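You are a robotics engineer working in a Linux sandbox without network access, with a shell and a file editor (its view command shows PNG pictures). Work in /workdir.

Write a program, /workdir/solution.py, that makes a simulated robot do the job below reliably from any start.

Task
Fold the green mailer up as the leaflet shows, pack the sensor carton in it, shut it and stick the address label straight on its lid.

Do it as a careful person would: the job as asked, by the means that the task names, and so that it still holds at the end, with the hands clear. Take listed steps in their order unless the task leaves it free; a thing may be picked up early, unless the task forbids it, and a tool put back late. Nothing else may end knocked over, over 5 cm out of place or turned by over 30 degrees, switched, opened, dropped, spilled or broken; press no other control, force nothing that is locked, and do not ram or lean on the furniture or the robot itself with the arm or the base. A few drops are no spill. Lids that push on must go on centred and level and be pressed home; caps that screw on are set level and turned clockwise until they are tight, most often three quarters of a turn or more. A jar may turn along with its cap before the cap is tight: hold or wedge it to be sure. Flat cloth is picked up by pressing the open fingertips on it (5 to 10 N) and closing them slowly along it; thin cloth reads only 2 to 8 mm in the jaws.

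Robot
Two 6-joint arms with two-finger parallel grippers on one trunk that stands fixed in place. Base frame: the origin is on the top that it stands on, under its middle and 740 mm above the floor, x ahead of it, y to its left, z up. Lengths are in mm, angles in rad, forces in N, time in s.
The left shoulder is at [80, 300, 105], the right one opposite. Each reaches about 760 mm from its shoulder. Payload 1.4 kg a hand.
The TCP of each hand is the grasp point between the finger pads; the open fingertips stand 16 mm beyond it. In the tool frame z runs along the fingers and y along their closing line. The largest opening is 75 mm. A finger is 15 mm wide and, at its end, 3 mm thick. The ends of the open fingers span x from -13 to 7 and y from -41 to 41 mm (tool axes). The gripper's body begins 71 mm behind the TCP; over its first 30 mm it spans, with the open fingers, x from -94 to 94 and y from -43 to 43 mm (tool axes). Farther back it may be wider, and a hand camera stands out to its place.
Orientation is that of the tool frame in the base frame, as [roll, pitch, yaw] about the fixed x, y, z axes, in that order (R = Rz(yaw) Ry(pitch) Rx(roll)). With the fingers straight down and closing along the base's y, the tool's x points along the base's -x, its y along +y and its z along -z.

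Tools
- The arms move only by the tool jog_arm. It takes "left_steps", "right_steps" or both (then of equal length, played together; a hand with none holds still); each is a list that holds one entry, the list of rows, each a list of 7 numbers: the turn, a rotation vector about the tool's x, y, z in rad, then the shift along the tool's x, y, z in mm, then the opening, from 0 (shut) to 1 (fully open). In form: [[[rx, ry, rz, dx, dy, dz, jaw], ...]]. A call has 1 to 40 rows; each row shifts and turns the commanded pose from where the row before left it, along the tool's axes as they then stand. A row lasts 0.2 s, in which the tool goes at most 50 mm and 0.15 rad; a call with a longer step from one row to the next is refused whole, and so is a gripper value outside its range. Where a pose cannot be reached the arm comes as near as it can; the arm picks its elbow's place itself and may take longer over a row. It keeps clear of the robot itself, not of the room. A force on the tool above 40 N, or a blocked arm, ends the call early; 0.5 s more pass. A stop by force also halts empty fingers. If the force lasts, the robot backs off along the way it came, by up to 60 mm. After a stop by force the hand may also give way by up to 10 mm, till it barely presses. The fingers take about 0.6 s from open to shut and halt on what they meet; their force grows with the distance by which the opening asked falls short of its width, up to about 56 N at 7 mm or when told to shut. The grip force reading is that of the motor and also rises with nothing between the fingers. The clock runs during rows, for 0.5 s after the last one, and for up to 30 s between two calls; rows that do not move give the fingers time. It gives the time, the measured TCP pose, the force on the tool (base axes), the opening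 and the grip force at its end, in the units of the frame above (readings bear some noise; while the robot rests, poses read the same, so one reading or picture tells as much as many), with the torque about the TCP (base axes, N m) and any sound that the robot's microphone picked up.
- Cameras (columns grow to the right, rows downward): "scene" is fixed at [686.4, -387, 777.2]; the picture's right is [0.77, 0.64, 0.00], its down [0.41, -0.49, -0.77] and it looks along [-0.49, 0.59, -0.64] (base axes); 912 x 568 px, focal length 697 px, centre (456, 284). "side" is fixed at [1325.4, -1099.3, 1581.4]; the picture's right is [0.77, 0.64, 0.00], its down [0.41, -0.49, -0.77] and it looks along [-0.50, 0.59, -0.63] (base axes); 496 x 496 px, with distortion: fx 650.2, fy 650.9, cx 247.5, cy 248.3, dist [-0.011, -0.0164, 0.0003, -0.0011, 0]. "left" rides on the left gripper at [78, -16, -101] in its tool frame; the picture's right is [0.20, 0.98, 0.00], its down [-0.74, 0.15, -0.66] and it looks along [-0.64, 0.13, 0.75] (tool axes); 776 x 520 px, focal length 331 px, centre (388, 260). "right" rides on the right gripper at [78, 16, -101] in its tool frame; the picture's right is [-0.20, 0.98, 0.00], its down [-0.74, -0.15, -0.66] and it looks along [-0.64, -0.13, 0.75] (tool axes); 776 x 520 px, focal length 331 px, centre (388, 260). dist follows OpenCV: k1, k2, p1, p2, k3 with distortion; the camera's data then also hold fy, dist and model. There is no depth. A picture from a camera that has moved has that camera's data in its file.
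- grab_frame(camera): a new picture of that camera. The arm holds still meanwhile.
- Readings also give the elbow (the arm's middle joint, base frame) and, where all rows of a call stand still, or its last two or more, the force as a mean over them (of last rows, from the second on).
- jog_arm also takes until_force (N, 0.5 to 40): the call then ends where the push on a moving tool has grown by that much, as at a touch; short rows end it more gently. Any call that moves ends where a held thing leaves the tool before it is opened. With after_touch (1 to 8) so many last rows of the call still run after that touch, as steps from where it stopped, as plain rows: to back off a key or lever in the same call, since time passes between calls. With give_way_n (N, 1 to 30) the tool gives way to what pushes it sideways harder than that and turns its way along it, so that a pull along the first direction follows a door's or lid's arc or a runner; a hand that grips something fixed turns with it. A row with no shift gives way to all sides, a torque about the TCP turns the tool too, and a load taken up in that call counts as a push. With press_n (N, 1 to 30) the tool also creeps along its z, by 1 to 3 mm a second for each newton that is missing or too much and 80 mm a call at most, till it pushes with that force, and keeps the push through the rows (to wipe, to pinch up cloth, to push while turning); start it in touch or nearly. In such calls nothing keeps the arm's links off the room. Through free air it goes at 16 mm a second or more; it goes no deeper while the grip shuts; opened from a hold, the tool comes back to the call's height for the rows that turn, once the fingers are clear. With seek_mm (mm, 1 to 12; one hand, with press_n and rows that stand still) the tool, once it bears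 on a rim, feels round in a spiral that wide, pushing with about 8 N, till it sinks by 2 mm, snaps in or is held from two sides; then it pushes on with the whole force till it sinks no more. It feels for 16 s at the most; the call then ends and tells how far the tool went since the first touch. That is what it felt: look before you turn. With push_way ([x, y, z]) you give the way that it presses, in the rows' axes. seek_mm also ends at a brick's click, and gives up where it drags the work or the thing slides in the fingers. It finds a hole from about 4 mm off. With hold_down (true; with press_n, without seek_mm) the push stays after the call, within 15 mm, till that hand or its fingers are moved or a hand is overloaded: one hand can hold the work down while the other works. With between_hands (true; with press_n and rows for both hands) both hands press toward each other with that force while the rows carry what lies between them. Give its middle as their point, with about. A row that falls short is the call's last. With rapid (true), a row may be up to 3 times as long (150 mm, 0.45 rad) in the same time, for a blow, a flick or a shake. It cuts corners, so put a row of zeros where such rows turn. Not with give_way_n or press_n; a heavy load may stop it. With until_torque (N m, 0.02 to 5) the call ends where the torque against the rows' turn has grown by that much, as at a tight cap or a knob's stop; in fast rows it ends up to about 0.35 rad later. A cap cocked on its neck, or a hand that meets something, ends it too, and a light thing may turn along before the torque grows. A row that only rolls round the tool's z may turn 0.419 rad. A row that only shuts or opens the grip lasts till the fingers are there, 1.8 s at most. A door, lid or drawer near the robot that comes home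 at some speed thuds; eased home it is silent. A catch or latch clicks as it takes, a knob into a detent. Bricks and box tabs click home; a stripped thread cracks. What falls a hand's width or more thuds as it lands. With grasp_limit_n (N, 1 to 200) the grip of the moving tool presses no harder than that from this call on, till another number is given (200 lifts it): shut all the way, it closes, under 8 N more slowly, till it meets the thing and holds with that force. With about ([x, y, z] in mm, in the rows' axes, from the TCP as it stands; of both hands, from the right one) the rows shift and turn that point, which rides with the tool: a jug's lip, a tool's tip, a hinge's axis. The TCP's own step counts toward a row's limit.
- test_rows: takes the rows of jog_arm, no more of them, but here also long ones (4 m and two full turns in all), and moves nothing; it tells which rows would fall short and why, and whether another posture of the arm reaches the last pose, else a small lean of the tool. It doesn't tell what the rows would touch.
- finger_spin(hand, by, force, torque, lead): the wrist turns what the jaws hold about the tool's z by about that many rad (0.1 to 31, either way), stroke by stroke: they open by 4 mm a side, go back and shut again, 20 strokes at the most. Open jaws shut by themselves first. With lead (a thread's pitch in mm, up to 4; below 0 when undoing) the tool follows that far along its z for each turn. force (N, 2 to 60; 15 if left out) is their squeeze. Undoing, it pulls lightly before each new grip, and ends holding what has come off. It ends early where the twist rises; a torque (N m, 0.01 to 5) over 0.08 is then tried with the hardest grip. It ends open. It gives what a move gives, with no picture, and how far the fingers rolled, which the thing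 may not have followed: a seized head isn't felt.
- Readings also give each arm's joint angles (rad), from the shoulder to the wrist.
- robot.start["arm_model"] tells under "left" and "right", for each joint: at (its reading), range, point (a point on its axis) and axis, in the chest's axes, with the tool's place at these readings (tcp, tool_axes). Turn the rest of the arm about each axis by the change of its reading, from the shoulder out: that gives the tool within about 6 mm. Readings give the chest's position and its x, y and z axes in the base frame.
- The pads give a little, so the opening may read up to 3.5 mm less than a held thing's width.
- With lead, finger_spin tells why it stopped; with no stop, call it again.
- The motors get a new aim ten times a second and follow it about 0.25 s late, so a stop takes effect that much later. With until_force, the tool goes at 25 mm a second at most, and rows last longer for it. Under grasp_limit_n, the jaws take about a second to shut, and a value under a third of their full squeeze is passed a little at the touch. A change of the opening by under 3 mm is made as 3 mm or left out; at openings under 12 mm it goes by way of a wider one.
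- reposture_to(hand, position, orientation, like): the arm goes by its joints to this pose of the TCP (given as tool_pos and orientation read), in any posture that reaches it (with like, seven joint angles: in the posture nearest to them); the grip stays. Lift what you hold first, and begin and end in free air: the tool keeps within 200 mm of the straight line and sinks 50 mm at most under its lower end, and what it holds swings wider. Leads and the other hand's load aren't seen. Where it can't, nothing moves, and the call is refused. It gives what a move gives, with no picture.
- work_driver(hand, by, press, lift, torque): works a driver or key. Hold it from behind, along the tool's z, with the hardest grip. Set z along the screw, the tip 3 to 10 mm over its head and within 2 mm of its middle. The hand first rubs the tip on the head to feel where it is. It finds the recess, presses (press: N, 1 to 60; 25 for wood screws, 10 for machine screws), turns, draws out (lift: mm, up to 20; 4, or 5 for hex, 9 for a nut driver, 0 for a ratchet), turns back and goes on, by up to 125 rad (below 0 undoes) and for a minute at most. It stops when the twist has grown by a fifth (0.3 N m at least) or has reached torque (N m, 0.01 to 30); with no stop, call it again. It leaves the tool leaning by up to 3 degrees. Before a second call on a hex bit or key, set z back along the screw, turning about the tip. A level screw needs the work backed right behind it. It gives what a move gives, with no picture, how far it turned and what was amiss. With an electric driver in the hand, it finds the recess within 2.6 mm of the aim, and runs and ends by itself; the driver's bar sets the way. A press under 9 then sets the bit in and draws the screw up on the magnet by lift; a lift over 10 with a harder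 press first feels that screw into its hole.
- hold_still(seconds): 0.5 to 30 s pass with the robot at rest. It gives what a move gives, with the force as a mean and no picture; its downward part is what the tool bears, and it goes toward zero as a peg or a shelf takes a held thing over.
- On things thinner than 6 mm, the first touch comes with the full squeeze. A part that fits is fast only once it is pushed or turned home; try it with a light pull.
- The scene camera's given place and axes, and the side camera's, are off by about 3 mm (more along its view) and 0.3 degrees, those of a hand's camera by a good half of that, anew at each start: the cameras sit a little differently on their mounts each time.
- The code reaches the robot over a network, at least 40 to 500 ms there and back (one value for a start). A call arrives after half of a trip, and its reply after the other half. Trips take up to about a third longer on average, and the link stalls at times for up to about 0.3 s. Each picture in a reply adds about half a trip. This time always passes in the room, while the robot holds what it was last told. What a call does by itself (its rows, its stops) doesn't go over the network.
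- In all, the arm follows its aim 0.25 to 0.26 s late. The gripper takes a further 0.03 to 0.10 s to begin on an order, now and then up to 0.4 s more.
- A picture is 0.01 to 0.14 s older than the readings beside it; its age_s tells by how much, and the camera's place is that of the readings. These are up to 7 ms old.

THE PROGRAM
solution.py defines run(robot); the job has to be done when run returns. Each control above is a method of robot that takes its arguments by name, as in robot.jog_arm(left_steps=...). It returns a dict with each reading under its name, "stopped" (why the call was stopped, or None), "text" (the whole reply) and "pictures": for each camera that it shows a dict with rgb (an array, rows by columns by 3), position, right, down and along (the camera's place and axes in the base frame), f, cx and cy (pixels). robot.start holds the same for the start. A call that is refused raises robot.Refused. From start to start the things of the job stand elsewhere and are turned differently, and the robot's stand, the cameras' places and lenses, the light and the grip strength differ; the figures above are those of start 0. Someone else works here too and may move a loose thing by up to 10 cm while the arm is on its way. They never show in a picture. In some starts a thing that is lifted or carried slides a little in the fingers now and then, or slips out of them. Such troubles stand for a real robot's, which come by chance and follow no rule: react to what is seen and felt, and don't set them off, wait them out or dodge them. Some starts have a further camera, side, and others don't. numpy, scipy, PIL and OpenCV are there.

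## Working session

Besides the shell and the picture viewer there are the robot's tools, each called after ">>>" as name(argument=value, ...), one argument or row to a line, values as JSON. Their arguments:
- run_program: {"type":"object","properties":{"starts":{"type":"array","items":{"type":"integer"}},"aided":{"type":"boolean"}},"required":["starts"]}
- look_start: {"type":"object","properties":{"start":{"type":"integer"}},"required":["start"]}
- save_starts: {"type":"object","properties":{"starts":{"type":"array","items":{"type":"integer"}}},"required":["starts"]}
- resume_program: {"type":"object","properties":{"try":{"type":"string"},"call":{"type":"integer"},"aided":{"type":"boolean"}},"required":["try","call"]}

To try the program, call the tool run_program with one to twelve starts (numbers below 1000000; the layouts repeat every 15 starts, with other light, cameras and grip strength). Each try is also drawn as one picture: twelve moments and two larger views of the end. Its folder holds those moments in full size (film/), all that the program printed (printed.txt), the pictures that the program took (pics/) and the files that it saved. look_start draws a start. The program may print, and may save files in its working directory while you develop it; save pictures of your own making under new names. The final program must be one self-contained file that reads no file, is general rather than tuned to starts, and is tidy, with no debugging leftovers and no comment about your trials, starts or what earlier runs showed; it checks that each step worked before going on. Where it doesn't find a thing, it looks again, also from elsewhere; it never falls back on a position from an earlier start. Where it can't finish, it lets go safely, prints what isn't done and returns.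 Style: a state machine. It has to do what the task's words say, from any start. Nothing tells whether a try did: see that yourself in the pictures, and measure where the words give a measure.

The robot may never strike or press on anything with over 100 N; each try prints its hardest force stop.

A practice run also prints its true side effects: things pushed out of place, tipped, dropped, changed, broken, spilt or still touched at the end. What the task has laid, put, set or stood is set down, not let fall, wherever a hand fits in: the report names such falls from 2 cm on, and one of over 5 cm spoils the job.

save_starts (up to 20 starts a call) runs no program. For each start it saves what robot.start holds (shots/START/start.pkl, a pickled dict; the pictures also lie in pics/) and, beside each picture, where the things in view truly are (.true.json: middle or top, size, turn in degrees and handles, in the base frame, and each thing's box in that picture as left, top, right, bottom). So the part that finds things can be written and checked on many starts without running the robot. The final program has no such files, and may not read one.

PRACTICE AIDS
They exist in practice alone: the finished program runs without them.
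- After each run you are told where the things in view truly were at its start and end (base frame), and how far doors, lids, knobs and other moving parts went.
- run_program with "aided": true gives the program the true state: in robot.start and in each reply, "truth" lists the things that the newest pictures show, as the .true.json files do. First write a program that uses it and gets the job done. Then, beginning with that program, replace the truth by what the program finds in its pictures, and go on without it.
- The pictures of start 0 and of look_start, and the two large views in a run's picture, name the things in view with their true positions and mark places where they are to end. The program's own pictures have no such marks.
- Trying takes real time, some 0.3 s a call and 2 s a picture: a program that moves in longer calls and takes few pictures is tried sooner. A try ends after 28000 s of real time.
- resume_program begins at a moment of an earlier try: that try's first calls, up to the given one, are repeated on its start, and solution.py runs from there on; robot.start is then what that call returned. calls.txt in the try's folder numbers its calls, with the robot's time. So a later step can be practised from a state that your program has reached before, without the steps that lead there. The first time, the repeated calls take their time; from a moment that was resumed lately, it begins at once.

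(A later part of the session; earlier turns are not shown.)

```bash
cd /workdir; cat src/d_fold.py
```

```text
from c_motion import *
from itertools import islice, product
from functools import lru_cache, partial


# ---------------------------------------------------------------- working the card

LID_BACK = 8  # degrees by which the lid is kept leaning back
GRIP = 48    # N
KEEPS = 0.6  # share of a fold that stays after it has been held for some seconds


@lru_cache(maxsize=500)
def frames_at(x, y, yaw, *angles):
    return panel_frames(frame((x, y, 0), rot(Z, yaw)), dict(zip(CREASES, angles)))


class Folder(Cell):
    """Ways to lift, grip, drag and fold the mailer's panels."""

    def posed(self, folds=(), place=None):
        """The panels' frames with some creases, or the mailer's place, changed."""
        folds = dict(folds)
        return frames_at(*(self.tracker["base"] if place is None else place),
                         *(folds.get(name, self.tracker.angle(name)) for name in CREASES))

    def expect(self, folds=(), sigma=6.0, shift=3.0, place=None):
        """Tell the tracker what a move should have done."""
        for name, angle in dict(folds).items():
            self.tracker.reset(name, angle, sigma)
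        if place is not None:
            self.tracker["base"][:] = place
        self.tracker.loosen("base", [shift, shift, shift / 2])

    def look(self, *cameras):
        matches = [self.tracker.update(self.view(camera), 3) for camera in cameras]
        return {name: sum(match[name] for match in matches) for name in PANELS}

    def calibrate(self, hand, count):
        """Look at the mailer from several sides, so that the tracker learns the arm's errors."""
        random, obstacles = np.random.default_rng(0), Obstacles(self, hand, other=self.where(opposite(hand)))
        eye, gaze = vec(78, -16 if hand == LEFT else 16, -101), vec(-0.64, 0.13 if hand == LEFT else -0.13, 0.75)
        poses, used = [], [self.joints(hand)]
        for _ in range(1500):
            first, tilt, second = random.random(3) * (360, 50, 360)
            R = rot(Z, first) @ rot(Y, 180 + tilt) @ rot(Z, second)
            target = apply(self.tracker.base(), random.uniform((-60, -50, 0), (30, 50, 0)))
            pose = placed(target - R @ gaze * random.uniform(190, 290), R, eye)
            if (R @ gaze)[2] < -0.55 and len(poses) < 40:
                q = self.arms[hand].solve(pose)
                if self.arms[hand].margin(q) > 0.15 and obstacles.room(q, 0) > 35:
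                    poses.append((pose, q))
        for index in range(count if poses else 0):
            gaps = [min(np.linalg.norm((q - old) * (1, 1, 1, 1, 1, 0.6)) for old in used) for _, q in poses]
            pose, q = poses[np.argmax(gaps) if index else np.argmin(gaps)]
            used.append(q)
            self.travel(hand, pose)
            self.look(hand)

    def arrive(self, hand, steps):
        first = next(iter(steps))
        self.travel(hand, first.pose, first.gap)
        self.look(hand)

    def approach(self, what, steps_of, options):
        """Choose a plan for one hand, go to its first step and look from there."""
        hand, details = self.choose(what, steps_of, options)
        self.park(opposite(hand))
        self.arrive(hand, steps_of(*details))
        self.trace("%s %s" % (what, details), hand)
        return hand, details

    # While one hand works, the other presses the mailer's base onto the table.

    def press_steps(self, spot, heading, pitch, roll, force=18):
        base = self.tracker.base()
        R, point = base[:3, :3] @ aimed(heading, pitch, roll), apply(base, (*spot, CARD + 3 * cos(pitch)))
        down = placed(point, R, TIP)
        return [Step(frame(20 * Z - R[:, 2] * 25) @ down), Step(frame(4 * Z) @ down),
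                *[Step(frame(-2 * Z) @ down, force=-2 * Z)] * 3, Step(down, force=-force * Z)]

    def plan_held(self, what, steps_of, options, spots):
        """Choose a plan for one hand together with a way for the other to hold the mailer down."""
        best = (-np.inf,)
        for score, hand, details in self.ranked(steps_of, options, 4):
            work = [(step.frames, (self.planned_joints(hand, step), step.gap)) for step in steps_of(*details)]
            away = 90 if hand == RIGHT else -90

            def holding(*hold):
                above, *_, down = self.press_steps(*hold)
                return [above] + [Step(down.pose, frames=frames, other=other, touch=["base"]) for frames, other in work]

            holds = [(pitch / 8 - np.hypot(*spot) / 10, opposite(hand), (spot, away + turn * away / 90, pitch, roll))
                     for spot, turn, pitch, roll in product(spots(-away / 90), (0, 30, 60), (40, 52, 65), (0, 90, -90))]
            for room, _, hold in self.ranked(holding, holds):
                best = max(best, (score + room, hand, details, hold), key=lambda plan: plan[0])
            if best[0] > score + 14:
                break
        if len(best) == 1:
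            raise Failed("found no room to " + what)
        return best[1:]

    def approach_held(self, what, steps_of, options, spots):
        hand, details, hold = self.plan_held(what, steps_of, options, spots)
        holder = opposite(hand)
        self.park(hand)
        self.arrive(holder, self.press_steps(*hold))
        self.move(holder, self.press_steps(*hold), 10)
        self.trace("hold %s" % (hold,), holder)
        self.expect(shift=2)
        self.arrive(hand, steps_of(*details))
        self.trace("%s %s" % (what, details), hand)
        return hand, details

    def unpress(self, hand):
        pose = self.pose(hand)
        self.move(hand, [Step(pose), Step(frame(20 * Z - pose[:3, 2] * 25) @ pose)], 12)

    def slide(self, shift):
        """Draw the flat blank along the table under a fingertip."""
        def steps_of(*hold):
            steps, pull = self.press_steps((-35, 0), *hold, 7), 4 * unit(shift) - 8 * Z
            return steps + [Step(frame(shift * t) @ steps[-1].pose, force=pull) for t in (0, 0.65, 1.3)]

        options = [(pitch / 10, hand, (heading, pitch, roll))
                   for hand, heading, pitch, roll in product(HANDS, (0, 90, -90), (90, 70, 50), (0, 180))]
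        hand, details = self.approach("slide the blank", steps_of, options)
        self.move(hand, steps_of(*details), 10)
        self.trace("slid", hand)
        self.unpress(hand)
        self.expect(shift=5 + 0.25 * np.linalg.norm(shift), place=self.tracker["base"] + 0.9 * shift)
        self.look("scene", hand)

    # The front wall is first lifted where it juts over the table's edge: one fingertip presses behind
    # its crease, the other takes its cut edge, and the hand swings about the first.

    def pinch_steps(self, across, swing, flip):
        panel, frames = PANELS["front"], self.posed()
        outward, axis = (frames["base"][:3, :3] @ v for v in (panel.outward, panel.axis))
        R = attitude(-Z, flip * axis)
        side = np.sign(R[:, 1] @ outward)
        edge = apply(frames["front"], (HALF_DEPTH + WALL, across, CARD / 2))
        behind = min(22.0, 68 - WALL * cos(self.tracker.angle("front")))
        press = apply(frames["base"], (HALF_DEPTH - behind, across, CARD))
        dip = min(0.0, edge[2] - 13.5)

        def step(height, gap, force, turned):
            inner = TIP - side * (gap / 2 + 1.5) * Y
            pose = placed(press - outward * 1.5 + height * Z, rot(axis, turned) @ R, inner)
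            return Step(pose, gap, -force * Z, inner, axis * 3 * (turned - dip), frames, ["front"])

        return [step(40 + edge[2], 75, 0, dip), step(5, 75, 0, dip), step(-2, 75, 2, dip), step(0, 75, 18, dip)] + [
            step(0, 67 - 12 * t * t, 18 + 4 * t, dip + (swing - dip) * t) for t in np.linspace(0, 1, 8)] + [
            step(45, 75, 0, swing)]

    def overhang(self, across):
        return apply(self.tracker.base(), (HALF_DEPTH + WALL, across, 0))[0] - self.table_edge

    def pinch_up(self, places):
        options = [(swing / 2, hand, (across, swing, flip))
                   for swing, hand, across, flip in product((45, 38, 31, 24), HANDS, places, SIDES)]
        hand, details = self.approach("lift the front wall", self.pinch_steps, options)
        steps = self.pinch_steps(*details)
        for step in steps[4:-1]:
            step.gap = 0
        self.move(hand, steps[:2], 20)
        self.trim(hand, steps[1], np.eye(3)[:2], 1)
        self.move(hand, steps[2:3] * 3 + steps[3:4], 6)
        self.trace("pressed", hand)
        self.move(hand, steps[4:5] * 3, 20, grasp_limit_n=9)
        self.trace("pinched", hand)
        self.move(hand, steps[5:-1], 10, turn=0.06)
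        self.trace("swung", hand)
        self.wait(4)
        self.move(hand, [Step(steps[-2].pose, 75)], 20)
        self.move(hand, steps[-1:], 20)
        rest = self.tracker.angle("front")
        self.expect({"front": max(rest, 0.5 * rest + 0.8 * details[1])}, 10, 6)
        self.look("scene", hand)

    # A raised panel is gripped by its faces; the fingers may come steeper than it stands.

    def grip_step(self, name, grip, frames, gap=0.0, back=0.0, **load):
        spot, lean, flip = grip
        panel = PANELS[name]
        along, closing = panel.axis * sin(lean) - panel.outward * cos(lean), flip * Z
        R = np.array([cross(closing, along), closing, along]).T
        pose = frames[name] @ placed(vec(*spot, CARD / 2) + panel.outward * back, R, TIP)
        return Step(pose, gap, frames=frames, touch=[name], **load)

    def grip_depth(self, name, grip):
        return PANELS[name].length - PANELS[name].outward @ (vec(*grip[0], 0) - PANELS[name].crease)

    def scoop_steps(self, name, grip, steep):
        """From clear of the panel's edge to open fingers that have bent it up toward the angle `steep`."""
        rest, depth = self.tracker.angle(name), self.grip_depth(name, grip)
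        edge = vec(*grip[0], 0) + PANELS[name].outward * depth
        final = self.posed({name: steep})
        for angle, slack, back in [(rest, 14, depth + 12), (rest, 14, 0)] + [
                (rest + (steep - rest) * t, 6 + 4 * t, 0) for t in (0.25, 0.5, 0.75, 1)]:
            frames = self.posed({name: angle})
            gap = max(13.0, depth * np.tan(np.radians(steep - angle)) + CARD / cos(steep - angle) + slack)
            step = self.grip_step(name, grip, final, gap, back)
            shift = apply(frames[name], edge) - apply(final[name], edge)
            step.pose[:3, 3] += shift + final[name][:3, 2] * (gap - CARD - slack) / 2
            step.frames = frames
            yield step

    def scoop(self, hand, name, grip, steep):
        steps = list(self.scoop_steps(name, grip, steep))
        self.move(hand, steps[:2], 12)
        self.trace("around", hand)
        if steep - self.tracker.angle(name) > 5:
            self.move(hand, steps[2:], 5)
        self.set_gap(hand, 0, grasp_limit_n=GRIP)
        self.trace("gripped", hand)
        if not 1 < self.gap(hand) < 6:
            self.move(hand, steps[1::-1], 12)
            self.expect({name: self.tracker.angle(name)}, 10, 12)
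            raise Failed("the fingers missed a panel")
        self.expect({name: steep}, 3, 4)

    def let_go(self, hand, name, grip):
        """Open the grip on a panel that stands about where it rests, and draw off."""
        frames = self.posed()
        self.move(hand, [self.grip_step(name, grip, frames, 26)] * 2
                  + [self.grip_step(name, grip, frames, 26, self.grip_depth(name, grip) + 16)])

    def drag_way(self, goal):
        """Places that lead the mailer to the goal, turning it clockwise, clear of the other things."""
        start = self.tracker["base"].copy()
        outline = apply(inv(self.tracker.base()), np.vstack([apply(T, PANELS[name].cloud[::4])
                                                             for name, T in self.posed({"front": 90}).items()]))
        things = cKDTree(np.vstack([*self.things.values(), BALL * 55])[:, :2])
        turn = goal[2] - start[2]
        count = int(max(abs(turn) / 14, np.linalg.norm(goal[:2] - start[:2]) / 30)) + 1
        way = [start]
        for left in range(count, 0, -1):
            plain = way[-1] + (goal - way[-1]) / left
            turned = (outline @ rot(Z, plain[2]).T)[:, :2]

            def cost(place):
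                room = things.query(turned + place[:2], distance_upper_bound=60)[0].min()
                return (np.linalg.norm(place - plain) + 4 * max(0, 30 - room)
                        + 4 * max(0, place[0] + turned[:, 0].mean() - self.table_edge + 35))

            way.append(min(plain + cuboid(range(-30, 31, 10), range(-30, 31, 10), [0]), key=cost)
                       if left > 1 else goal)
        return way

    def front_grips(self, depth):
        return [((HALF_DEPTH + WALL - depth, v), lean, flip)
                for v, lean, flip in product((0, -55, 55), range(-40, 41, 10), SIDES)]

    def drag(self, goal):
        """Grip the front wall and take the mailer toward the goal, as far as one grip allows."""
        way, rest = self.drag_way(goal), self.tracker.angle("front")
        upright = max(rest, 88)
        stages = [self.posed({"front": upright}, place) for place in way]
        settled = max(rest, 0.52 * upright)

        def leaving(grip, end):
            for back in (0, 0, 38):
                step = self.grip_step("front", grip, stages[end], 24 + 0.6 * (upright - settled), back)
                step.pose[:3, 3] -= stages[end]["front"][:3, 2] * (step.gap - 20) / 2
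                yield step

        def steps_of(grip, steep, end):
            yield from islice(self.scoop_steps("front", grip, steep), 2)
            yield from leaving(grip, end)
            yield from (self.grip_step("front", grip, frames) for frames in stages[end::-2])

        options = [(3 * end - extra / 8, hand, (grip, rest + extra, end)) for end, extra, hand, grip
                   in product(range(len(way) - 1, 0, -2), (0, 20, 34, 47), HANDS, self.front_grips(22))
                   if rest + extra <= max(rest, 85)]
        hand, (grip, steep, end) = self.approach("drag the mailer", steps_of, options)
        self.scoop(hand, "front", grip, steep)
        raising = [self.posed({"front": angle}) for angle in np.linspace(steep, upright, 4)[1:]]
        self.move(hand, [self.grip_step("front", grip, frames, force=-Z) for frames in raising + stages[1:end + 1]], 16)
        self.trim(hand, self.grip_step("front", grip, stages[end]), np.eye(3)[:2], 1)
        self.trace("dragged %d of %d" % (end, len(way) - 1), hand)
        self.move(hand, list(leaving(grip, end)))
        self.expect({"front": settled}, 6, 8, way[end])
        self.look("scene", hand)

    def fold_front(self, top):
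        rest = self.tracker.angle("front")
        settled = max(rest, KEEPS * top)

        def sweep(grip, angles):
            return [self.grip_step("front", grip, self.posed({"front": angle}), force=-4 * Z) for angle in angles]

        def steps_of(grip, steep):
            yield from islice(self.scoop_steps("front", grip, steep), 2)
            yield from sweep(grip, (100, top))

        options = [(-extra / 8, hand, (grip, rest + extra))
                   for extra, hand, grip in product((0, 12, 24), HANDS, self.front_grips(28))]
        hand, (grip, steep) = self.approach("fold the front wall", steps_of, options)
        self.scoop(hand, "front", grip, steep)
        self.move(hand, sweep(grip, np.linspace(steep, top, 8)[1:]))
        self.trace("over", hand)
        self.wait(9)
        self.move(hand, sweep(grip, np.linspace(top, settled, 6)[1:]))
        self.expect({"front": settled}, 4, 6)
        self.let_go(hand, "front", grip)
        self.look("scene", hand)

    # The back wall is folded by a wing of the lid: up to plumb while the other hand holds the base,
    # then over it while the hand itself pushes the crease onto the table.

    def back_step(self, wing, grip, back, bend, push=0.0):
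        frames = self.posed({"back": back, "lid": -LID_BACK * min(1, back / 60), wing: bend})
        step = self.grip_step(wing, grip, frames, force=-push * Z)
        step.point = apply(inv(step.pose), apply(frames["lid"], (-115, wing[1] * 77, 0)))
        step.touch += ["lid"]
        return step

    def wing_grips(self, leans):
        return [(hand, ("wing", s), ((-180, s * 103), lean * s, flip))
                for (hand, s), lean, flip in product(((LEFT, -1), (RIGHT, 1)), leans, SIDES)]

    def raise_back(self, top):
        rest = self.tracker.angle("back")

        def raising(wing, grip, bend, last, count):
            return [self.back_step(wing, grip, rest + (top - rest) * t, bend + (last - bend) * t)
                    for t in np.linspace(0, 1, count)]

        def steps_of(wing, grip, bend, last):
            return [*islice(self.scoop_steps(wing, grip, bend), 2), *raising(wing, grip, bend, last, 4),
                    self.back_step(wing, grip, KEEPS * top, last)]

        options = [(-(bend + last) / 4, hand, (wing, grip, bend, last)) for (hand, wing, grip), bend, last
                   in product(self.wing_grips((-30, -15, 0, 15, 30)), (15, 25, 35, 45), (0, 15, 30)) if last <= bend]
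        hand, (wing, grip, bend, last) = self.approach_held(
            "raise the back wall", steps_of, options, lambda s: [(10, 0), (10, -35 * s)])
        self.scoop(hand, wing, grip, bend)
        self.move(hand, raising(wing, grip, bend, last, 10)[1:])
        self.trace("up", hand)
        self.wait(6)
        self.move(hand, [self.back_step(wing, grip, back, last) for back in np.linspace(top, KEEPS * top, 5)[1:]])
        self.expect({"back": KEEPS * top, "lid": 0, wing: last}, 6, 3)
        self.let_go(hand, wing, grip)
        self.expect({wing: max(0, 0.5 * bend - 8)}, 6, 1)
        self.unpress(opposite(hand))
        self.look("scene", hand)

    def fold_back(self, top):
        rest = self.tracker.angle("back")
        settled = max(rest, KEEPS * top)

        def steps_of(wing, grip, bend, last):
            return [*islice(self.scoop_steps(wing, grip, bend), 2),
                    self.back_step(wing, grip, 95, bend), self.back_step(wing, grip, top, last)]

        options = [(-(bend - last) / 4, hand, (wing, grip, bend + self.tracker.angle(wing), last))
                   for (hand, wing, grip), bend, last
                   in product(self.wing_grips((-60, -45, -30, -15, 15, 30, 45, 60)), (0, 12, 24), (0, -12))]
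        hand, (wing, grip, bend, last) = self.approach("fold the back wall", steps_of, options)
        self.scoop(hand, wing, grip, bend)
        self.move(hand, [self.back_step(wing, grip, rest + (top - rest) * t, bend + (last - bend) * t, 8 * min(1, 3 * t))
                         for t in np.linspace(0, 1, 10)[1:]])
        self.trace("over", hand)
        self.wait(9)
        self.move(hand, [self.back_step(wing, grip, top + (settled - top) * t, last * (1 - t), 8 * (1 - t))
                         for t in np.linspace(0, 1, 6)[1:]])
        self.trace("returned", hand)
        self.expect({"back": settled, "lid": 0, wing: 0}, 6, 10)
        self.let_go(hand, wing, grip)
        self.look("scene", hand)

    # An ear is swept round by the shut fingers.

    def touching(self, name, spot, R, frames):
        """The pose at which the shut fingers just touch the outside of a panel, their tip by `spot`."""
        pose = placed(apply(frames[name], (*spot, 0)), R, TIP)
        fingers = np.vstack([part.cloud for part in self.arms[LEFT].hand_parts(0)[:2]])
        local = apply(inv(frames[name]) @ pose, fingers)
        depth = local[PANELS[name].depth_inside(local[:, :2]) > -2, 2].max()
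        return frame(-frames[name][:3, 2] * depth) @ pose

    def ear_steps(self, name, top, first, last, pitch, roll, count=4):
        panel, rest = PANELS[name], self.tracker.angle(name)
        side, spot = name[1], (np.sign(panel.corners[0, 0]) * 82, name[1] * 122)
        steps = []
        for angle in [rest - 30, *np.linspace(rest, top, count)]:
            heading = -side * (90 + first + (last - first) * max(angle, 0) / top)
            R = self.tracker.base()[:3, :3] @ aimed(heading, pitch, side * roll)
            frames = self.posed({name: angle})
            push = max(0, panel.stiffness * min(angle - rest, 0.42 * angle + 7) / 37)
            steps.append(Step(self.touching(name, spot, R, frames), force=push * frames[name][:3, 2],
                              frames=self.posed({name: max(angle, rest)}), touch=[name]))
        pose = steps[0].pose
        return [Step(frame(-pose[:3, 2] * 35) @ pose)] + steps

    def fold_ear(self, name, top):
        hand, rest = RIGHT if name[1] > 0 else LEFT, self.tracker.angle(name)
        options = [(-abs(last - first) / 15, hand, (top, first, last, pitch, roll)) for first, last, pitch, roll
                   in product((-20, 0, 20, 40), (0, 20, 40, 60), (35, 50, 65), (0, 90, -90, 180)) if last >= first]
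        hand, details = self.approach_held("fold an ear", partial(self.ear_steps, name), options,
                                           lambda s: [(0, -55 * s), (0, -30 * s)])
        steps = self.ear_steps(name, *details, 10)
        self.move(hand, steps, 12)
        self.trace("swept", hand)
        self.trim(hand, steps[-1])
        self.trace("trimmed", hand)
        self.wait(7)
        settled = max(rest, KEEPS * top)
        self.expect({name: settled}, 7, 2)
        self.move(hand, self.ear_steps(name, *details)[::-1], 15)
        self.look("scene", hand)
```

```bash
cd /workdir; cat src/b_vision.py; for f in exp h dj dry prim t7 mont tv; do echo "#### $f"; cat dev/$f.py; done
```

```text
from a_geom import *


# ---------------------------------------------------------------- pictures

MAST = [(vec(0, 0, 0), 900 * Z, 24), (vec(0, 0, 0), 60 * Z, 52)]


class View:
    """A picture with the readings that belong to it."""

    def __init__(self, camera, picture, readings):
        self.camera, self.readings, self.rgb = camera, readings, picture["rgb"]
        self.f, self.centre = picture["f"], vec(picture["cx"], picture["cy"]) - 0.5
        self.given = frame(picture["position"],
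                           orthonormal(np.column_stack([picture[k] for k in ("right", "down", "along")])))
        self.pose = self.given
        self.smooth = cv2.GaussianBlur(self.rgb.astype(np.float32), (0, 0), 0.8)
        r, g, b = np.moveaxis(self.smooth, 2, 0)
        self.excess = np.minimum(g - r, 4 * (g - b) + 0.4 * g)
        self.green = self.excess / (g + r + 20)
        self.hidden = np.zeros(self.green.shape, np.uint8)

    def project(self, points):
        local = apply(inv(self.pose), points)
        return self.centre + self.f * local[..., :2] / np.maximum(local[..., 2:], 1e-3)

    def rays(self, pixels):
        flat = (np.asarray(pixels, float) - self.centre) / self.f
        return np.concatenate([flat, np.ones(flat.shape[:-1] + (1,))], -1) @ self.pose[:3, :3].T

    def on_level(self, pixels, height):
        rays = self.rays(pixels)
        return self.pose[:3, 3] + rays * ((height - self.pose[2, 3]) / rays[..., 2:])

    def inside(self, pixels, border=3):
        size = vec(*self.green.shape[::-1])
        return ((pixels > border) & (pixels < size - 1 - border)).all(-1)

    def sample(self, image, pixels):
        return map_coordinates(image, [pixels[..., 1], pixels[..., 0]], order=1, mode="nearest")

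    def free(self, pixels):
        return self.inside(pixels) & (self.sample(self.hidden, pixels) == 0)

    def hide(self, hulls):
        """Mark what the given convex bodies cover."""
        self.hidden[:] = 0
        for hull in hulls:
            depth = apply(inv(self.pose), hull)[:, 2] - 12
            near, far = hull[depth <= 0], hull[depth > 0]
            if not len(far):
                continue
            share = (depth[depth > 0][:, None] / (depth[depth > 0][:, None] - depth[depth <= 0]))[..., None]
            cuts = (far[:, None] * (1 - share) + near * share).reshape(-1, 3)
            pixels = np.clip(self.project(np.vstack([far, cuts])), -2e4, 2e4).astype(np.int32)
            cv2.fillConvexPoly(self.hidden, cv2.convexHull(pixels), 255)
        self.hidden = cv2.dilate(self.hidden, np.ones((7, 7), np.uint8))

    def from_above(self, xs, ys, height, image):
        """`image` laid out on a level plane (rows by x, columns by y), and where that is really seen."""
        grid = np.stack([*np.meshgrid(xs, ys, indexing="ij"), np.full((len(xs), len(ys)), height)], -1)
        pixels = self.project(grid).astype(np.float32)
        return cv2.remap(image, pixels[..., 0], pixels[..., 1], cv2.INTER_LINEAR), self.free(pixels)

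    def green_ends(self, pixels, normals, reach):
        """How far along each normal the green ends, nearest first; nan where it doesn't within reach."""
        steps = np.arange(-np.ceil(reach.max()) - 4, np.ceil(reach.max()) + 4.1, 1.0)
        line = pixels[:, None] + normals[:, None] * steps[:, None]
        excess, green, free = self.sample(self.excess, line), self.sample(self.green, line), self.free(line)
        fall = excess[:, 1:-3] - excess[:, 3:-1]
        before, peak, after = fall[:, :-2], fall[:, 1:-1], fall[:, 2:]
        within = green[:, :-6]
        beyond = np.minimum(np.minimum(green[:, 4:-2], green[:, 5:-1]), green[:, 6:])
        good = ((peak >= before) & (peak > after) & (peak > 0.2 * excess[:, :-6]) & (within > 0.05)
                & (beyond < 0.5 * within) & free[:, :-6] & free[:, 6:])
        where = steps[3:-3] + 0.5 * (before - after) / np.minimum(before - 2 * peak + after, -1e-6)
        distance = np.where(good & (np.abs(where) < reach[:, None]), np.abs(where), np.inf)
        nearest = distance.argmin(1)[:, None]
        return np.where(np.isfinite(distance.min(1)), np.take_along_axis(where, nearest, 1)[:, 0], np.nan)


def find_table_edge(view):
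    """How far ahead the table ends: the strongest change of colour along a line across the robot's front."""
    xs, ys = np.arange(250, 600, 2.0), np.arange(-450, 650, 5.0)
    colours, seen = view.from_above(xs, ys, 0, np.log(view.smooth + 15))
    seen &= view.from_above(xs, ys, 0, view.green)[0] < 0.04
    scores = np.zeros(len(xs))
    for i in range(10, len(xs) - 10):
        usable = seen[i - 10:i + 11].all(0)
        if usable.sum() > 25:
            scores[i] = min(np.linalg.norm(np.median(colours[i - k, usable] - colours[i + k, usable], 0))
                            for k in (2, 5, 10))
    return xs[np.flatnonzero(scores > 0.6 * scores.max())[0]] + 2, scores.max()


def read_pose(readings, hand):
    return frame(readings[hand + "_tool_pos"],
                 Rotation.from_euler("xyz", readings[hand + "_orientation"]).as_matrix())


def read_joints(readings, hand):
    return np.array(readings[hand + "_joint angles"])[JOINTS]


class Tracker:
    """One Gaussian estimate of the arms' and cameras' errors and of the mailer's place and folds.

    Each picture updates it by fitting the cut edges of the mailer's panels to where the green ends.
    """

    def __init__(self, arms):
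        self.arms, self.slots, mean, spread = arms, {}, [], []

        def add(name, sigmas, values=0.0):
            self.slots[name] = slice(len(mean), len(mean) + len(sigmas))
            mean.extend(np.broadcast_to(values, len(sigmas)))
            spread.extend(sigmas)

        for hand in HANDS:
            add((hand, "zero"), [0.012, 0.012, 0.012, 0.04, 0.04, 0.04])
            add((hand, "flex"), [1e-6, 0.002, 0.002, 0.006, 0.006, 1e-6], [0, 0.001, 0.001, 0.012, 0.012, 0])
            add((hand, "stand"), [5, 5, 2.5])
            add((hand, "mount"), [1.0, 1.0, 1.3, 0.003, 0.003, 0.003])
        add(("scene", "mount"), [4, 4, 7, 0.007, 0.007, 0.007])
        add("jitter", [1e-3] * 6)
        add("base", [30, 30, 10])
        for name in CREASES:
            add(name, [0.2])
        self.x, self.P = np.array(mean, float), np.diag(np.square(spread))

    def __getitem__(self, name):
        return self.x[self.slots[name]]

    def reset(self, name, value, sigma):
        slot = self.slots[name]
        self.x[slot] = value
        self.P[slot, :] = self.P[:, slot] = 0
        self.P[slot, slot] = np.diag(np.broadcast_to(np.square(sigma), len(self[name])))

    def loosen(self, name, sigma):
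        slot = self.slots[name]
        self.P[slot, slot] += np.diag(np.broadcast_to(np.square(sigma), len(self[name])))

    def sigma(self, name):
        return np.sqrt(np.diag(self.P)[self.slots[name]])

    def angle(self, name):
        return self[name][0]

    def base(self):
        x, y, yaw = self["base"]
        return frame((x, y, 0), rot(Z, yaw))

    def frames(self):
        return panel_frames(self.base(), {name: self.angle(name) for name in CREASES})

    def joint_errors(self, hand, q):
        return self[hand, "zero"] + self[hand, "flex"] * self.arms[hand].weight_torques(q)

    def true_joints(self, readings, hand):
        q = self.arms[hand].solve(read_pose(readings, hand))
        q = read_joints(readings, hand) if q is None else q
        return q + self.joint_errors(hand, q)

    def true_pose(self, readings, hand):
        return frame(self[hand, "stand"]) @ self.arms[hand].pose(self.true_joints(readings, hand))

    def true_chain(self, hand, q):
        """Like Arm.chain, but where the arm truly is at joint readings q."""
        tool, points, axes = self.arms[hand].chain(q + self.joint_errors(hand, q))
        return frame(self[hand, "stand"]) @ tool, points + self[hand, "stand"], axes

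    def joints_for(self, hand, T):
        """The joint readings at which the tool truly has pose T; None if there are none."""
        q = self.arms[hand].solve(frame(-self[hand, "stand"]) @ T)
        q = None if q is None else q - self.joint_errors(hand, q)
        return q if self.arms[hand].margin(q) > 0 else None

    def locate(self, view):
        """Set the view's camera pose; give how it moves (shift, turn about the origin) with the state."""
        twists = np.zeros((6, len(self.x)))
        camera, pose = view.camera, view.given
        if camera in HANDS:
            q = self.true_joints(view.readings, camera)
            tool, points, axes = self.arms[camera].chain(q)
            pose = frame(self[camera, "stand"]) @ tool @ inv(read_pose(view.readings, camera)) @ pose
            joints = np.vstack([np.cross(points, axes).T, axes.T])
            twists[:, self.slots[camera, "zero"]] = joints
            twists[:, self.slots[camera, "flex"]] = joints * self.arms[camera].weight_torques(q)
            twists[:3, self.slots[camera, "stand"]] = np.eye(3)
        for name in ((camera, "mount"), "jitter"):
            pose = pose @ frame(self[name][:3], rotv(self[name][3:]))
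            R = pose[:3, :3]
            twists[:, self.slots[name]] = np.block([[R, np.cross(pose[:3, 3], R.T).T], [np.zeros((3, 3)), R]])
        view.pose = pose
        return twists

    def hide_robot(self, view):
        hulls = []
        capsules = list(MAST)
        for hand, arm in self.arms.items():
            tool, points, _ = arm.chain(self.true_joints(view.readings, hand))
            stand = self[hand, "stand"]
            parts, links = arm.hand_parts(view.readings[hand + "_finger_gap"]), arm.links(points + stand)
            if hand == view.camera:
                parts, links = parts[:5], links[:2]
            hulls += [apply(tool, part.corners) + stand for part in parts]
            capsules += links
        view.hide(hulls + [np.vstack([a + BALL * r, b + BALL * r]) for a, b, r in capsules])

    def edges(self, view, twists):
        """The cut edges that should show: pixels, outward normals, slopes by the state, panel names."""
        frames, eye = self.frames(), view.pose[:3, 3]
        spots, alongs, outs, beyonds, owners = [], [], [], [], []
        for i, (name, panel) in enumerate(PANELS.items()):
            T = frames[name]
            face = CARD if apply(inv(T), eye)[2] > CARD / 2 else 0.0
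            spots.append(apply(T, panel.spots + face * Z))
            beyonds.append(apply(T, panel.spots + (CARD - face) * Z))
            outs.append(panel.normals @ T[:3, :3].T)
            alongs.append(np.cross(panel.normals, Z) @ T[:3, :3].T)
            owners.append(np.full(len(panel.spots), i))
        spots, alongs, outs, beyonds, owners = map(np.concatenate, (spots, alongs, outs, beyonds, owners))
        pixels = view.project(spots)
        tangents = view.project(spots + alongs * 0.1) - pixels
        normals = tangents[:, ::-1] * (1, -1) / (np.linalg.norm(tangents, axis=1)[:, None] + 1e-9)
        spread = ((view.project(spots + outs * 0.1) - pixels) * normals).sum(1) * 10
        normals *= np.where(spread < 0, -1, 1)[:, None]
        cut_width = ((view.project(beyonds) - pixels) * normals).sum(1)
        local = apply(inv(view.pose), spots)
        keep = view.free(pixels) & (local[:, 2] > 25) & (np.abs(spread) > 0.15 * view.f / local[:, 2])
        for offset in (-3, 0, 5, 2):
            hits = panels_hit(frames, eye, eye + view.rays(pixels + offset * normals) * local[:, 2:])
            others = np.array([np.where(owners == i, np.inf, t) for i, t in enumerate(hits.values())]).min(0)
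            keep &= others > 1 + (4 if offset > 0 else -1) / local[:, 2].clip(1)
        keep &= np.isinf(others) | (cut_width > 1.5)
        spots, pixels, normals, local, owners = (a[keep] for a in (spots, pixels, normals, local, owners))
        pull = np.c_[normals, -(normals * local[:, :2]).sum(1) / local[:, 2]] * view.f / local[:, 2:]
        pull = pull @ view.pose[:3, :3].T
        wrench = np.c_[pull, np.cross(spots, pull)]
        slopes = -wrench @ twists

        def turning(point, axis):
            return np.radians(wrench @ np.r_[np.cross(point, axis), axis])

        slopes[:, self.slots["base"]] = np.c_[pull[:, :2], turning(frames["base"][:3, 3], Z)]
        names = list(PANELS)
        for i, name in enumerate(names):
            while name != "base":
                T, panel = frames[name], PANELS[name]
                slopes[owners == i, self.slots[name].start] = turning(
                    apply(T, panel.crease), T[:3, :3] @ panel.axis)[owners == i]
                name = panel.parent
        return pixels, normals, slopes, owners

    def fit(self, view, prior):
        """Pull the state onto the edges in the view; give the information gained and the edges' misses."""
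        stiffness = np.linalg.inv(self.P)
        for share in (1, 1, 0.7, 0.5, 0.35, 0.25, 0.15, 0.1, 0.05, 0, 0, 0):
            pixels, normals, slopes, owners = self.edges(view, self.locate(view))
            if not len(pixels):
                return stiffness, np.zeros(0), owners
            reach = np.clip(share * 2.5 * np.sqrt(((slopes @ self.P) * slopes).sum(1)), 0, 70) + 3.5
            misses = view.green_ends(pixels, normals, reach)
            found = np.isfinite(misses)
            miss = np.nan_to_num(misses)
            weights = found / (1 + (miss / (reach / 3.5)) ** 2) / (1.5 ** 2 + (reach / 6) ** 2)
            information = stiffness + slopes.T @ (slopes * weights[:, None])
            self.x += np.linalg.solve(information, slopes.T @ (weights * miss) - stiffness @ (self.x - prior))
        return information, misses, owners

    def update(self, view, tries=1):
        """Take a view in. Gives, for each panel, how many edge spots matched and how many should have."""
        self.reset("jitter", 0, [0.5, 0.5, 0.5, 0.002, 0.002, 0.002] if view.camera in HANDS
                   else [0.3, 0.3, 0.3, 0.0003, 0.0003, 0.0003])
        prior, random, results = self.x.copy(), np.random.default_rng(0), []
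        self.locate(view)
        self.hide_robot(view)
        for attempt in range(tries):
            self.x = prior + (attempt > 0) * np.linalg.cholesky(self.P) @ random.standard_normal(len(prior))
            information, misses, owners = self.fit(view, prior)
            matched = np.abs(np.nan_to_num(misses, nan=9)) < 1.8
            score = matched.sum() - 0.5 * (~matched).sum() - (self.x - prior) @ np.linalg.solve(self.P, self.x - prior)
            results.append((score, self.x, information, matched, owners))
            if matched.size and matched.mean() > 0.9:
                break
        _, self.x, information, matched, owners = max(results, key=lambda result: result[0])
        if matched.sum() >= 20 and matched.mean() > 0.6:
            P = np.linalg.inv(information)
            self.P = (P + P.T) / 2
        else:
            self.x, matched = prior, matched & False
        self.locate(view)
        return {name: vec(matched[owners == i].sum(), (owners == i).sum()) for i, name in enumerate(PANELS)}
< truncated lines 296-302 >
...arange(-700, 900, cell)
        green, seen = view.from_above(xs, ys, CARD, view.green)
        evidence = np.where(seen, np.where(green > 0.06, 1, -0.6), 0).astype(np.float32)
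        best = (-np.inf,)
        for yaw in range(0, 360, 3):
            shape = np.zeros((2 * half + 1, 2 * half + 1), np.float32)
            for panel in PANELS.values():
                corners = (panel.corners @ rot(Z, yaw)[:2, :2].T / cell + half)[:, ::-1]
                cv2.fillConvexPoly(shape, np.round(corners * 16).astype(np.int32), 1, shift=4)
            scores = cv2.matchTemplate(evidence, shape, cv2.TM_CCORR) / shape.sum()
            i, j = np.unravel_index(scores.argmax(), scores.shape)
            best = max(best, (scores[i, j], xs[i + half], ys[j + half], (yaw + 180) % 360 - 180))
        self.reset("base", best[1:], [8, 8, 3])
        return best[0]
#### exp
from dj import *
from d_fold import *
def run(robot):
    c,p=begin(robot,cls=J)
    try: go(c,p)
    finally: p.save()
def go(c,p):
    t=c.tracker; c.truth_things()
    v=View('scene',p.start['pictures']['scene'],p.start); t.search_blank(v); t.update(v,3); c.table_edge=find_table_edge(v)[0]
    c.verbose=False; c.calibrate(LEFT,4); c.park(LEFT); c.calibrate(RIGHT,3); c.park(RIGHT); c.look('scene'); c.verbose=True
    if not p.dry: v=c.view('scene'); t.hide_robot(v); c.table_edge=find_table_edge(v)[0]
    print('edge',c.table_edge); checkpoint(c,'cal')
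    for i in range(6):
        if t.angle('front')>28: break
        places=[a for a in (0,-30,30,-60,60) if 16<c.overhang(a)<46]
        if places or t.angle('front')>10: c.pinch_up(places or (0,-55,55))
        else: c.slide(X*(30-c.overhang(0)))
        c.trace('done')
    checkpoint(c,'lift')
    W=vec(c.table_edge-95,70,-180)
    for i in range(4):
        d=t['base']-W
        if np.abs(d*(1,1,2)).max()<14: break
        c.drag(W); c.trace('after drag')
    checkpoint(c,'drag')
    c.fold_front(142); c.trace('front'); checkpoint(c,'front')
#### h
"""development harness: logging proxy, checkpoints, truth"""
import sys,os,pickle,glob,json,time
sys.path.insert(0,'/workdir/src')
from c_motion import *
np.set_printoptions(precision=1,suppress=True,linewidth=200)
TN={'front wall':'front','back wall':'back','lid':'lid','tuck flap':'tuck'}
for s_,w in ((1,'right'),(-1,'left')):
    TN.update({w+' front ear':('front ear',s_),w+' back ear':('back ear',s_),w+' outer wall':('outer',s_),w+' wall top':('top',s_),w+' inner wall':('inner',s_),w+' wing':('wing',s_)})
def ab(n): return n[:2].upper() if isinstance(n,str) else ''.join(w[0] for w in n[0].split())+'+-'[n[1]<0]
class Proxy:
    def __init__(s,robot,model=None,calls=0):
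        s.robot=robot; s.start=dict(robot.start); s.calls=calls; s.log=[]; s.truth={}; s.Refused=getattr(robot,'Refused',Exception); s.r=s.start; s.dry=getattr(robot,'dry',False) is True; s.tag=''
        if model: s.start['arm_model']=model
        s.note(s.start)
    def note(s,r):
        for t in r.get('truth') or []: s.truth[t['name'].replace('green mailer','').strip()]=t
    def __getattr__(s,n):
        def f(**a):
            r=getattr(s.robot,n)(**a); s.calls+=1; s.note(r)
            if n=='grab_frame': s.log.append(dict(tag=s.tag,cam=a['camera'],pic=r['pictures'][a['camera']],r={k:v for k,v in s.r.items() if k not in('pictures','text')},truth=list(s.truth.values()),call=s.calls))
            elif n!='test_rows':
                s.r=r; x=[l for l in r['text'].split('\n') if l and not l.startswith(('t:','left_','right_','chest','left joints','right joints'))]
                if x or r['stopped']: print('  TEXT',s.calls,r['stopped'],[l[:160] for l in x if l!=r['stopped']])
            return r
        return f
    def save(s):
        if not s.dry: pickle.dump(s.log,open('log.pkl','wb'))
    def angles(s): return {TN[n]:t['now'] for n,t in s.truth.items() if n in TN}
    def base(s): t=s.truth['']; return vec(t['centre'][0],t['centre'][1],(t['yaw']-90+180)%360-180)
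    def ang(s,*tag):
        print(*tag,' '.join(f"{ab(n)}={a:.0f}" for n,a in s.angles().items() if abs(a)>1.5),'|',s.base(),s.truth['']['tilt'],'c%d'%s.calls,flush=True)
def adopt(c):
    """put the truth into the tracker"""
    p=c.robot; t=c.tracker
    if p.dry and getattr(c,'adopted',0): return
    c.adopted=1; b=p.base(); d=b-t['base']; d[2]=(d[2]+180)%360-180
    if abs(d[2])>90: b[2]+=180; d[2]=(d[2]+360)%360-180
    if np.abs(d).max()>1.5: t.reset('base',b,[1,1,.6])
    for n,a in p.angles().items(): t.reset(n,a,1 if abs(a)>1 else .2)
def see(c,*cams,tag=''):
    c.robot.tag=tag
    for cam in cams:
        v=c.view(cam)
        if not c.robot.dry: m=sum(c.tracker.update(v,3).values()); c.robot.log[-1]['tracker']=(c.tracker.x.copy(),c.tracker.P.copy()); print('  see',cam[0],m,end='')
    print()
def checkpoint(c,name):
    p=c.robot
    if p.dry: return
    d={k:v for k,v in c.__dict__.items() if k not in('robot','readings','arms','tracker')}
    pickle.dump(dict(d=d,x=c.tracker.x,P=c.tracker.P,calls=p.calls,model=p.start['arm_model'],truth=p.truth,r={k:v for k,v in c.readings.items() if k!='pictures'}),open(f'ck_{name}.pkl','wb')); print('CHECKPOINT',name,p.calls)
def begin(robot,ck=None,start=None,calls=0,cls=None):
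    cls=cls or Cell
    if ck:
        k=pickle.load(open(glob.glob('/workdir/runs/%s*/ck_%s.pkl'%ck)[0],'rb'))
        if getattr(robot,'dry',0) is True: robot.load(k['r'],k['model'],k['d']['aim'])
        p=Proxy(robot,k['model'],k['calls']); p.truth={**k['truth'],**({} if p.dry else p.truth)}; p.start={**k['r'],**p.start}; p.r=p.start
        c=cls(p); c.__dict__.update(k['d']); c.tracker.x,c.tracker.P=k['x'],k['P']; return c,p
    p=Proxy(robot,pickle.load(open(f'/workdir/shots/{start%15}/start.pkl','rb'))['arm_model'] if start is not None else None,calls); return cls(p),p
def show(c,h,tag='',pt=TIP):
    T=inv(c.tracker.base())@c.pose(h); print(' ',tag,h[0],apply(T,pt),'z',T[:3,2].round(2).tolist(),'F',vec(*c.readings[h+'_contact_force']),'gap',c.gap(h),'grip',c.readings[h+'_gripper_force'])
#### dj
from h import *
import d_fold
def block(lo,hi,step=12):
    g=cuboid(*[np.linspace(a,b,int((b-a)/step)+2) for a,b in zip(lo,hi)])
    return g[(np.isclose(g,lo)|np.isclose(g,hi))[:,:2].any(1)|np.isclose(g[:,2],hi[2])]
class Dev:
    verbose=True; cheat=True
    def trace(s,tag,h=None):
        if h: T=inv(s.tracker.base())@s.pose(h); print(f"  {tag} {h[0]} {apply(T,TIP)} F{vec(*s.readings[h+'_contact_force']).round()} gap {s.gap(h):.1f}/{s.readings[h+'_gripper_force']:.0f}",end=' ')
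        else: print(' ',tag,end=' ')
        if s.robot.dry: print()
        else: s.robot.ang()
    def look(s,*cams):
        p=s.robot
        if p.dry: return {n:vec(30,30) for n in PANELS}
        k=len(p.log); before=(s.tracker.x.copy(),s.tracker.P.copy()); m=super().look(*cams); p.log[k]['before']=before
        if s.verbose:
            e={n:s.tracker.angle(n)-a for n,a in p.angles().items()}; d=s.tracker['base']-p.base(); d[2]=(d[2]+180)%360-180
            print('   look',k,''.join(c[0] for c in cams),sum(m.values()).astype(int),'err',d,*[f'{ab(n)}{x:+.0f}' for n,x in e.items() if abs(x)>1.8],*[f'[{ab(n)}={s.tracker.angle(n):.0f}]' for n in CREASES if n not in e and abs(s.tracker.angle(n))>2])
            if s.cheat and (np.abs(d).max()>7 or max(map(abs,e.values()))>6): print('   ADOPT'); s.tracker.x,s.tracker.P=before; adopt(s); d_fold.Folder.look(s,*cams)
        return m
    def truth_things(s):
        t=s.robot.truth; a,b=t['sensor carton'],t['address label']
        s.things['carton']=apply(frame(vec(*a['centre'])*(1,1,0),rot(Z,a['yaw']-90)),block((-58,-28,0),(58,28,32)))
        s.things['dispenser']=apply(frame(vec(*b['centre'])*(1,1,0),rot(Z,b['yaw']-90)),block((-98,-57,0),(20,57,75)))
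class J(Dev,d_fold.Folder): pass
#### dry
"""python3 dry.py [run prefix|sN] : runs exp.run on a kinematic stand-in"""
from h import *
import mont,io,contextlib
class Fake:
    dry=True
    def __init__(s,st,r={},truth=None):
        s.st=st; s.truth=truth; s.load({**st,**r},st['arm_model'])
    def load(s,r,model,aim=None):
        s.start={**r,'arm_model':model,'truth':s.truth}; s.r=dict(s.start); s.k={h:Arm(s.start,h) for h in HANDS}; s.T=dict(aim) if aim else {h:read_pose(s.r,h) for h in HANDS}; s.rows=0
    def test_rows(s,**a): return {'text':''}
    def hold_still(s,**a): return dict(s.r,text='',stopped=None)
    def jog_arm(s,**a):
        s.r=dict(s.r,text='',stopped=None,truth=None); s.rows+=3+max(len(v[0]) for k,v in a.items() if 'steps' in k)
        for h in HANDS:
            q=read_joints(s.r,h)
            for r in a.get(h+'_steps',[[]])[0]:
                assert np.linalg.norm(r[:3])<.15 and np.linalg.norm(r[3:6])<50
                s.T[h]=s.T[h]@frame(r[3:6],rotv(r[:3])); q1=s.k[h].solve(s.T[h]); m=s.k[h].margin(q1); q=q if q1 is None else q1; s.r[h+'_finger_gap']=max(2.4,75*r[6])
                if m<-.03: print('  DRY short',h,q.round(2).tolist())
            s.r[h+'_tool_pos']=s.T[h][:3,3]; s.r[h+'_orientation']=Rotation.from_matrix(s.T[h][:3,:3]).as_euler('xyz'); s.r[h+'_joint angles']=np.insert(q,2,0)
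        return s.r
    def grab_frame(s,camera): return {'pictures':{camera:s.st['pictures'][camera]}}
def fake(a):
    if a.startswith('s'):
        n=int(a[1:]); r={}; truth=json.load(open(glob.glob(f'/workdir/shots/{n}/pics/*scene*.true.json')[0]))
    else: l=mont.load(a)[-1]; r,truth=l['r'],l['truth']; n=int(glob.glob(f'/workdir/runs/{a}*')[0].split('start')[1])%15
    return Fake(pickle.load(open(f'/workdir/shots/{n}/start.pkl','rb')),r,truth['things'] if isinstance(truth,dict) else truth)
if __name__=='__main__':
    import exp
    f=fake(sys.argv[1] if len(sys.argv)>1 else 's8'); t0=time.time(); exp.run(f); print('dry ok, robot s',f.rows*.2,'cpu',round(time.time()-t0,1))
#### prim
"""offline feasibility: a cell with a made-up state"""
from dj import *
from d_fold import *
import dry,io,contextlib
def cell(edge,place,folds,start=8,cls=J):
    c,p=begin(dry.fake(f's{start}'),cls=cls); c.truth_things(); c.table_edge=edge; t=c.tracker
    for h in HANDS: t.reset((h,'flex'),0,1e-6)
    t.reset('base',place,1)
    for n,a in folds.items(): t.reset(n,a,1)
    for h in HANDS:
        c.aim[h]=PARKING[h]; r=p.robot.r; p.robot.T[h]=PARKING[h]; r[h+'_joint angles']=np.insert(c.parking[h],2,0); r[h+'_tool_pos']=PARKING[h][:3,3]; r[h+'_orientation']=Rotation.from_matrix(PARKING[h][:3,:3]).as_euler('xyz')
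    c.readings=p.robot.r
    return c
class Stop(Exception): pass
def fmt(d): return str(d).replace('np.float64','').replace(' ','')
class Probe(J):
    def approach(s,what,steps_of,options):
        r=s.ranked(steps_of,options,1)
        raise Stop(' '.join(f'{s.rate(h,steps_of(*d),-99):.0f} {h[0]} {fmt(d)}' for _,h,d in r) or '--')
    def approach_held(s,what,steps_of,options,spots):
        try: h,d,hold=s.plan_held(what,steps_of,options,spots)
        except Failed: raise Stop('-- (worker alone: %s)'%bool(s.ranked(steps_of,options,1)))
        raise Stop(f'{s.rate(h,steps_of(*d),-99):.0f} {h[0]} {fmt(d)} hold {fmt(hold)}')
def probe(edge,place,folds,f,start=8):
    c=cell(edge,place,folds,start,Probe); t0=time.time()
    try: f(c)
    except Stop as e: return f'{e} [{time.time()-t0:.1f}s]'
#### t7
from prim import *
for edge,st in ((400,8),(345,2)):
  for y in (70,0):
    P=(edge-88,y,-180); print(P)
    print('  raise',probe(edge,P,{'front':83},lambda c:c.raise_back(100),st))
    print('  fold ',probe(edge,P,{'front':83,'back':58},lambda c:c.fold_back(140),st))
    for n in ('front ear','back ear'):
        for s in SIDES: print('  ',n,s,probe(edge,P,{'front':83,'back':83},lambda c:c.fold_ear((n,s),142),st))
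#### mont
import sys,pickle,cv2,numpy as np,glob
def mont(ims,cols,w,out,tags=None):
    T=[]
    for i,im in enumerate(ims):
        h=int(w*520/776); s=min(w/im.shape[1],h/im.shape[0]); t=np.zeros((h,w,3),np.uint8)
        r=cv2.resize(im,None,fx=s,fy=s,interpolation=cv2.INTER_AREA if s<1 else cv2.INTER_CUBIC); t[:r.shape[0],:r.shape[1]]=r[:h,:w]
        cv2.putText(t,str(tags[i] if tags else i),(4,16),0,.55,(0,255,255),1,cv2.LINE_AA); T.append(t)
    while len(T)%cols: T.append(T[0]*0)
    cv2.imwrite(out,np.vstack([np.hstack(T[i:i+cols]) for i in range(0,len(T),cols)]))
def last(k=-1): return sorted(glob.glob('/workdir/runs/*'))[k]
def load(d=None):
    d=d or last()
    if not d.startswith('/'): d=glob.glob(f'/workdir/runs/{d}*')[0]
    return pickle.load(open(d+'/log.pkl','rb'))
if __name__=='__main__':
    a=sys.argv[1:]; L=load(a[0] if a and a[0]!='-' else None)
    cols=int(a[1]) if len(a)>1 else 3; w=int(a[2]) if len(a)>2 else 500
    idx=eval(a[3]) if len(a)>3 else range(len(L))
    mont([np.ascontiguousarray(L[i]['pic']['rgb'][...,::-1]) for i in idx],cols,w,'/workdir/v/m.png',[f"{i} {L[i]['tag']}" for i in idx])
#### tv
import sys; sys.path.insert(0,'/workdir/src')
from b_vision import *
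import pickle,glob,json,time,cal
from mont import load,mont
np.set_printoptions(precision=1,suppress=True,linewidth=200)
def overlay(tr,v):
    im=np.ascontiguousarray(v.rgb[...,::-1]); im[v.hidden>0]=im[v.hidden>0]//2+(60,0,0)
    px,n,J,o=tr.edges(v,tr.locate(v))
    if len(px):
        e=v.green_ends(px,n,np.full(len(px),4.))
        for p,m in zip(px,e): cv2.circle(im,(int(p[0]*16),int(p[1]*16)),24,(0,255,255) if abs(m)<1.8 else (0,0,255),-1,shift=4)
    return im
if __name__=='__main__':
  if sys.argv[1]=='scene':
    ims=[]
    for s in range(15):
        st=pickle.load(open(f'../shots/{s}/start.pkl','rb')); tr=Tracker({h:Arm(st,h) for h in HANDS}); v=View('scene',st['pictures']['scene'],st)
        t=json.load(open(glob.glob(f'../shots/{s}/pics/*scene*.true.json')[0])); t=t if isinstance(t,list) else t['things']; B=cal.boxT(t)
        t0=time.time(); sc=tr.search_blank(v); a=tr['base'].copy(); t1=time.time(); m=sum(tr.update(v,3).values()); tru=np.r_[B[:2,3],np.degrees(np.arctan2(B[1,0],B[0,0]))]
        print(s,round(sc,2),a-tru,tr['base']-tru,m,round(t1-t0,2),round(time.time()-t1,2)); ims.append(overlay(tr,v))
    mont(ims[:6],3,600,'../v/m.png')
  else:
    L=load(sys.argv[1]); s=int(glob.glob(f'../runs/{sys.argv[1]}*')[0].split('start')[1]); st=pickle.load(open(f'../shots/{s}/start.pkl','rb'))
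    tr=Tracker({h:Arm(st,h) for h in HANDS}); v=View('scene',st['pictures']['scene'],st); tr.search_blank(v); tr.update(v,3); ims=[]
    for i,l in enumerate(L):
        v=View(l['cam'],l['pic'],l['r']); tr.reset('jitter',0,1e-3); h=l['cam']
        if h not in HANDS: continue
        T0=tr.base(); C0=tr.true_pose(l['r'],h); m=sum(tr.update(v,4).values()); tr.locate(v); Cj=v.pose; j=tr['jitter'].copy(); tr.reset('jitter',0,1e-3); tr.locate(v)
        e=apply(inv(tr.base())@Cj@inv(v.pose)@tr.true_pose(l['r'],h),TIP)-apply(inv(T0)@C0,TIP); tr.reset('jitter',j,1e-3)
        print(i,h[0],m,e,end=' | '); ims.append(overlay(tr,v))
    print()
    for h in HANDS: print(np.degrees(tr[h,'zero']),tr[h,'flex']*1000,tr[h,'stand'],tr[h,'mount']*[1,1,1,57,57,57])
    mont(ims[:12],3,560,'../v/m.png')
```

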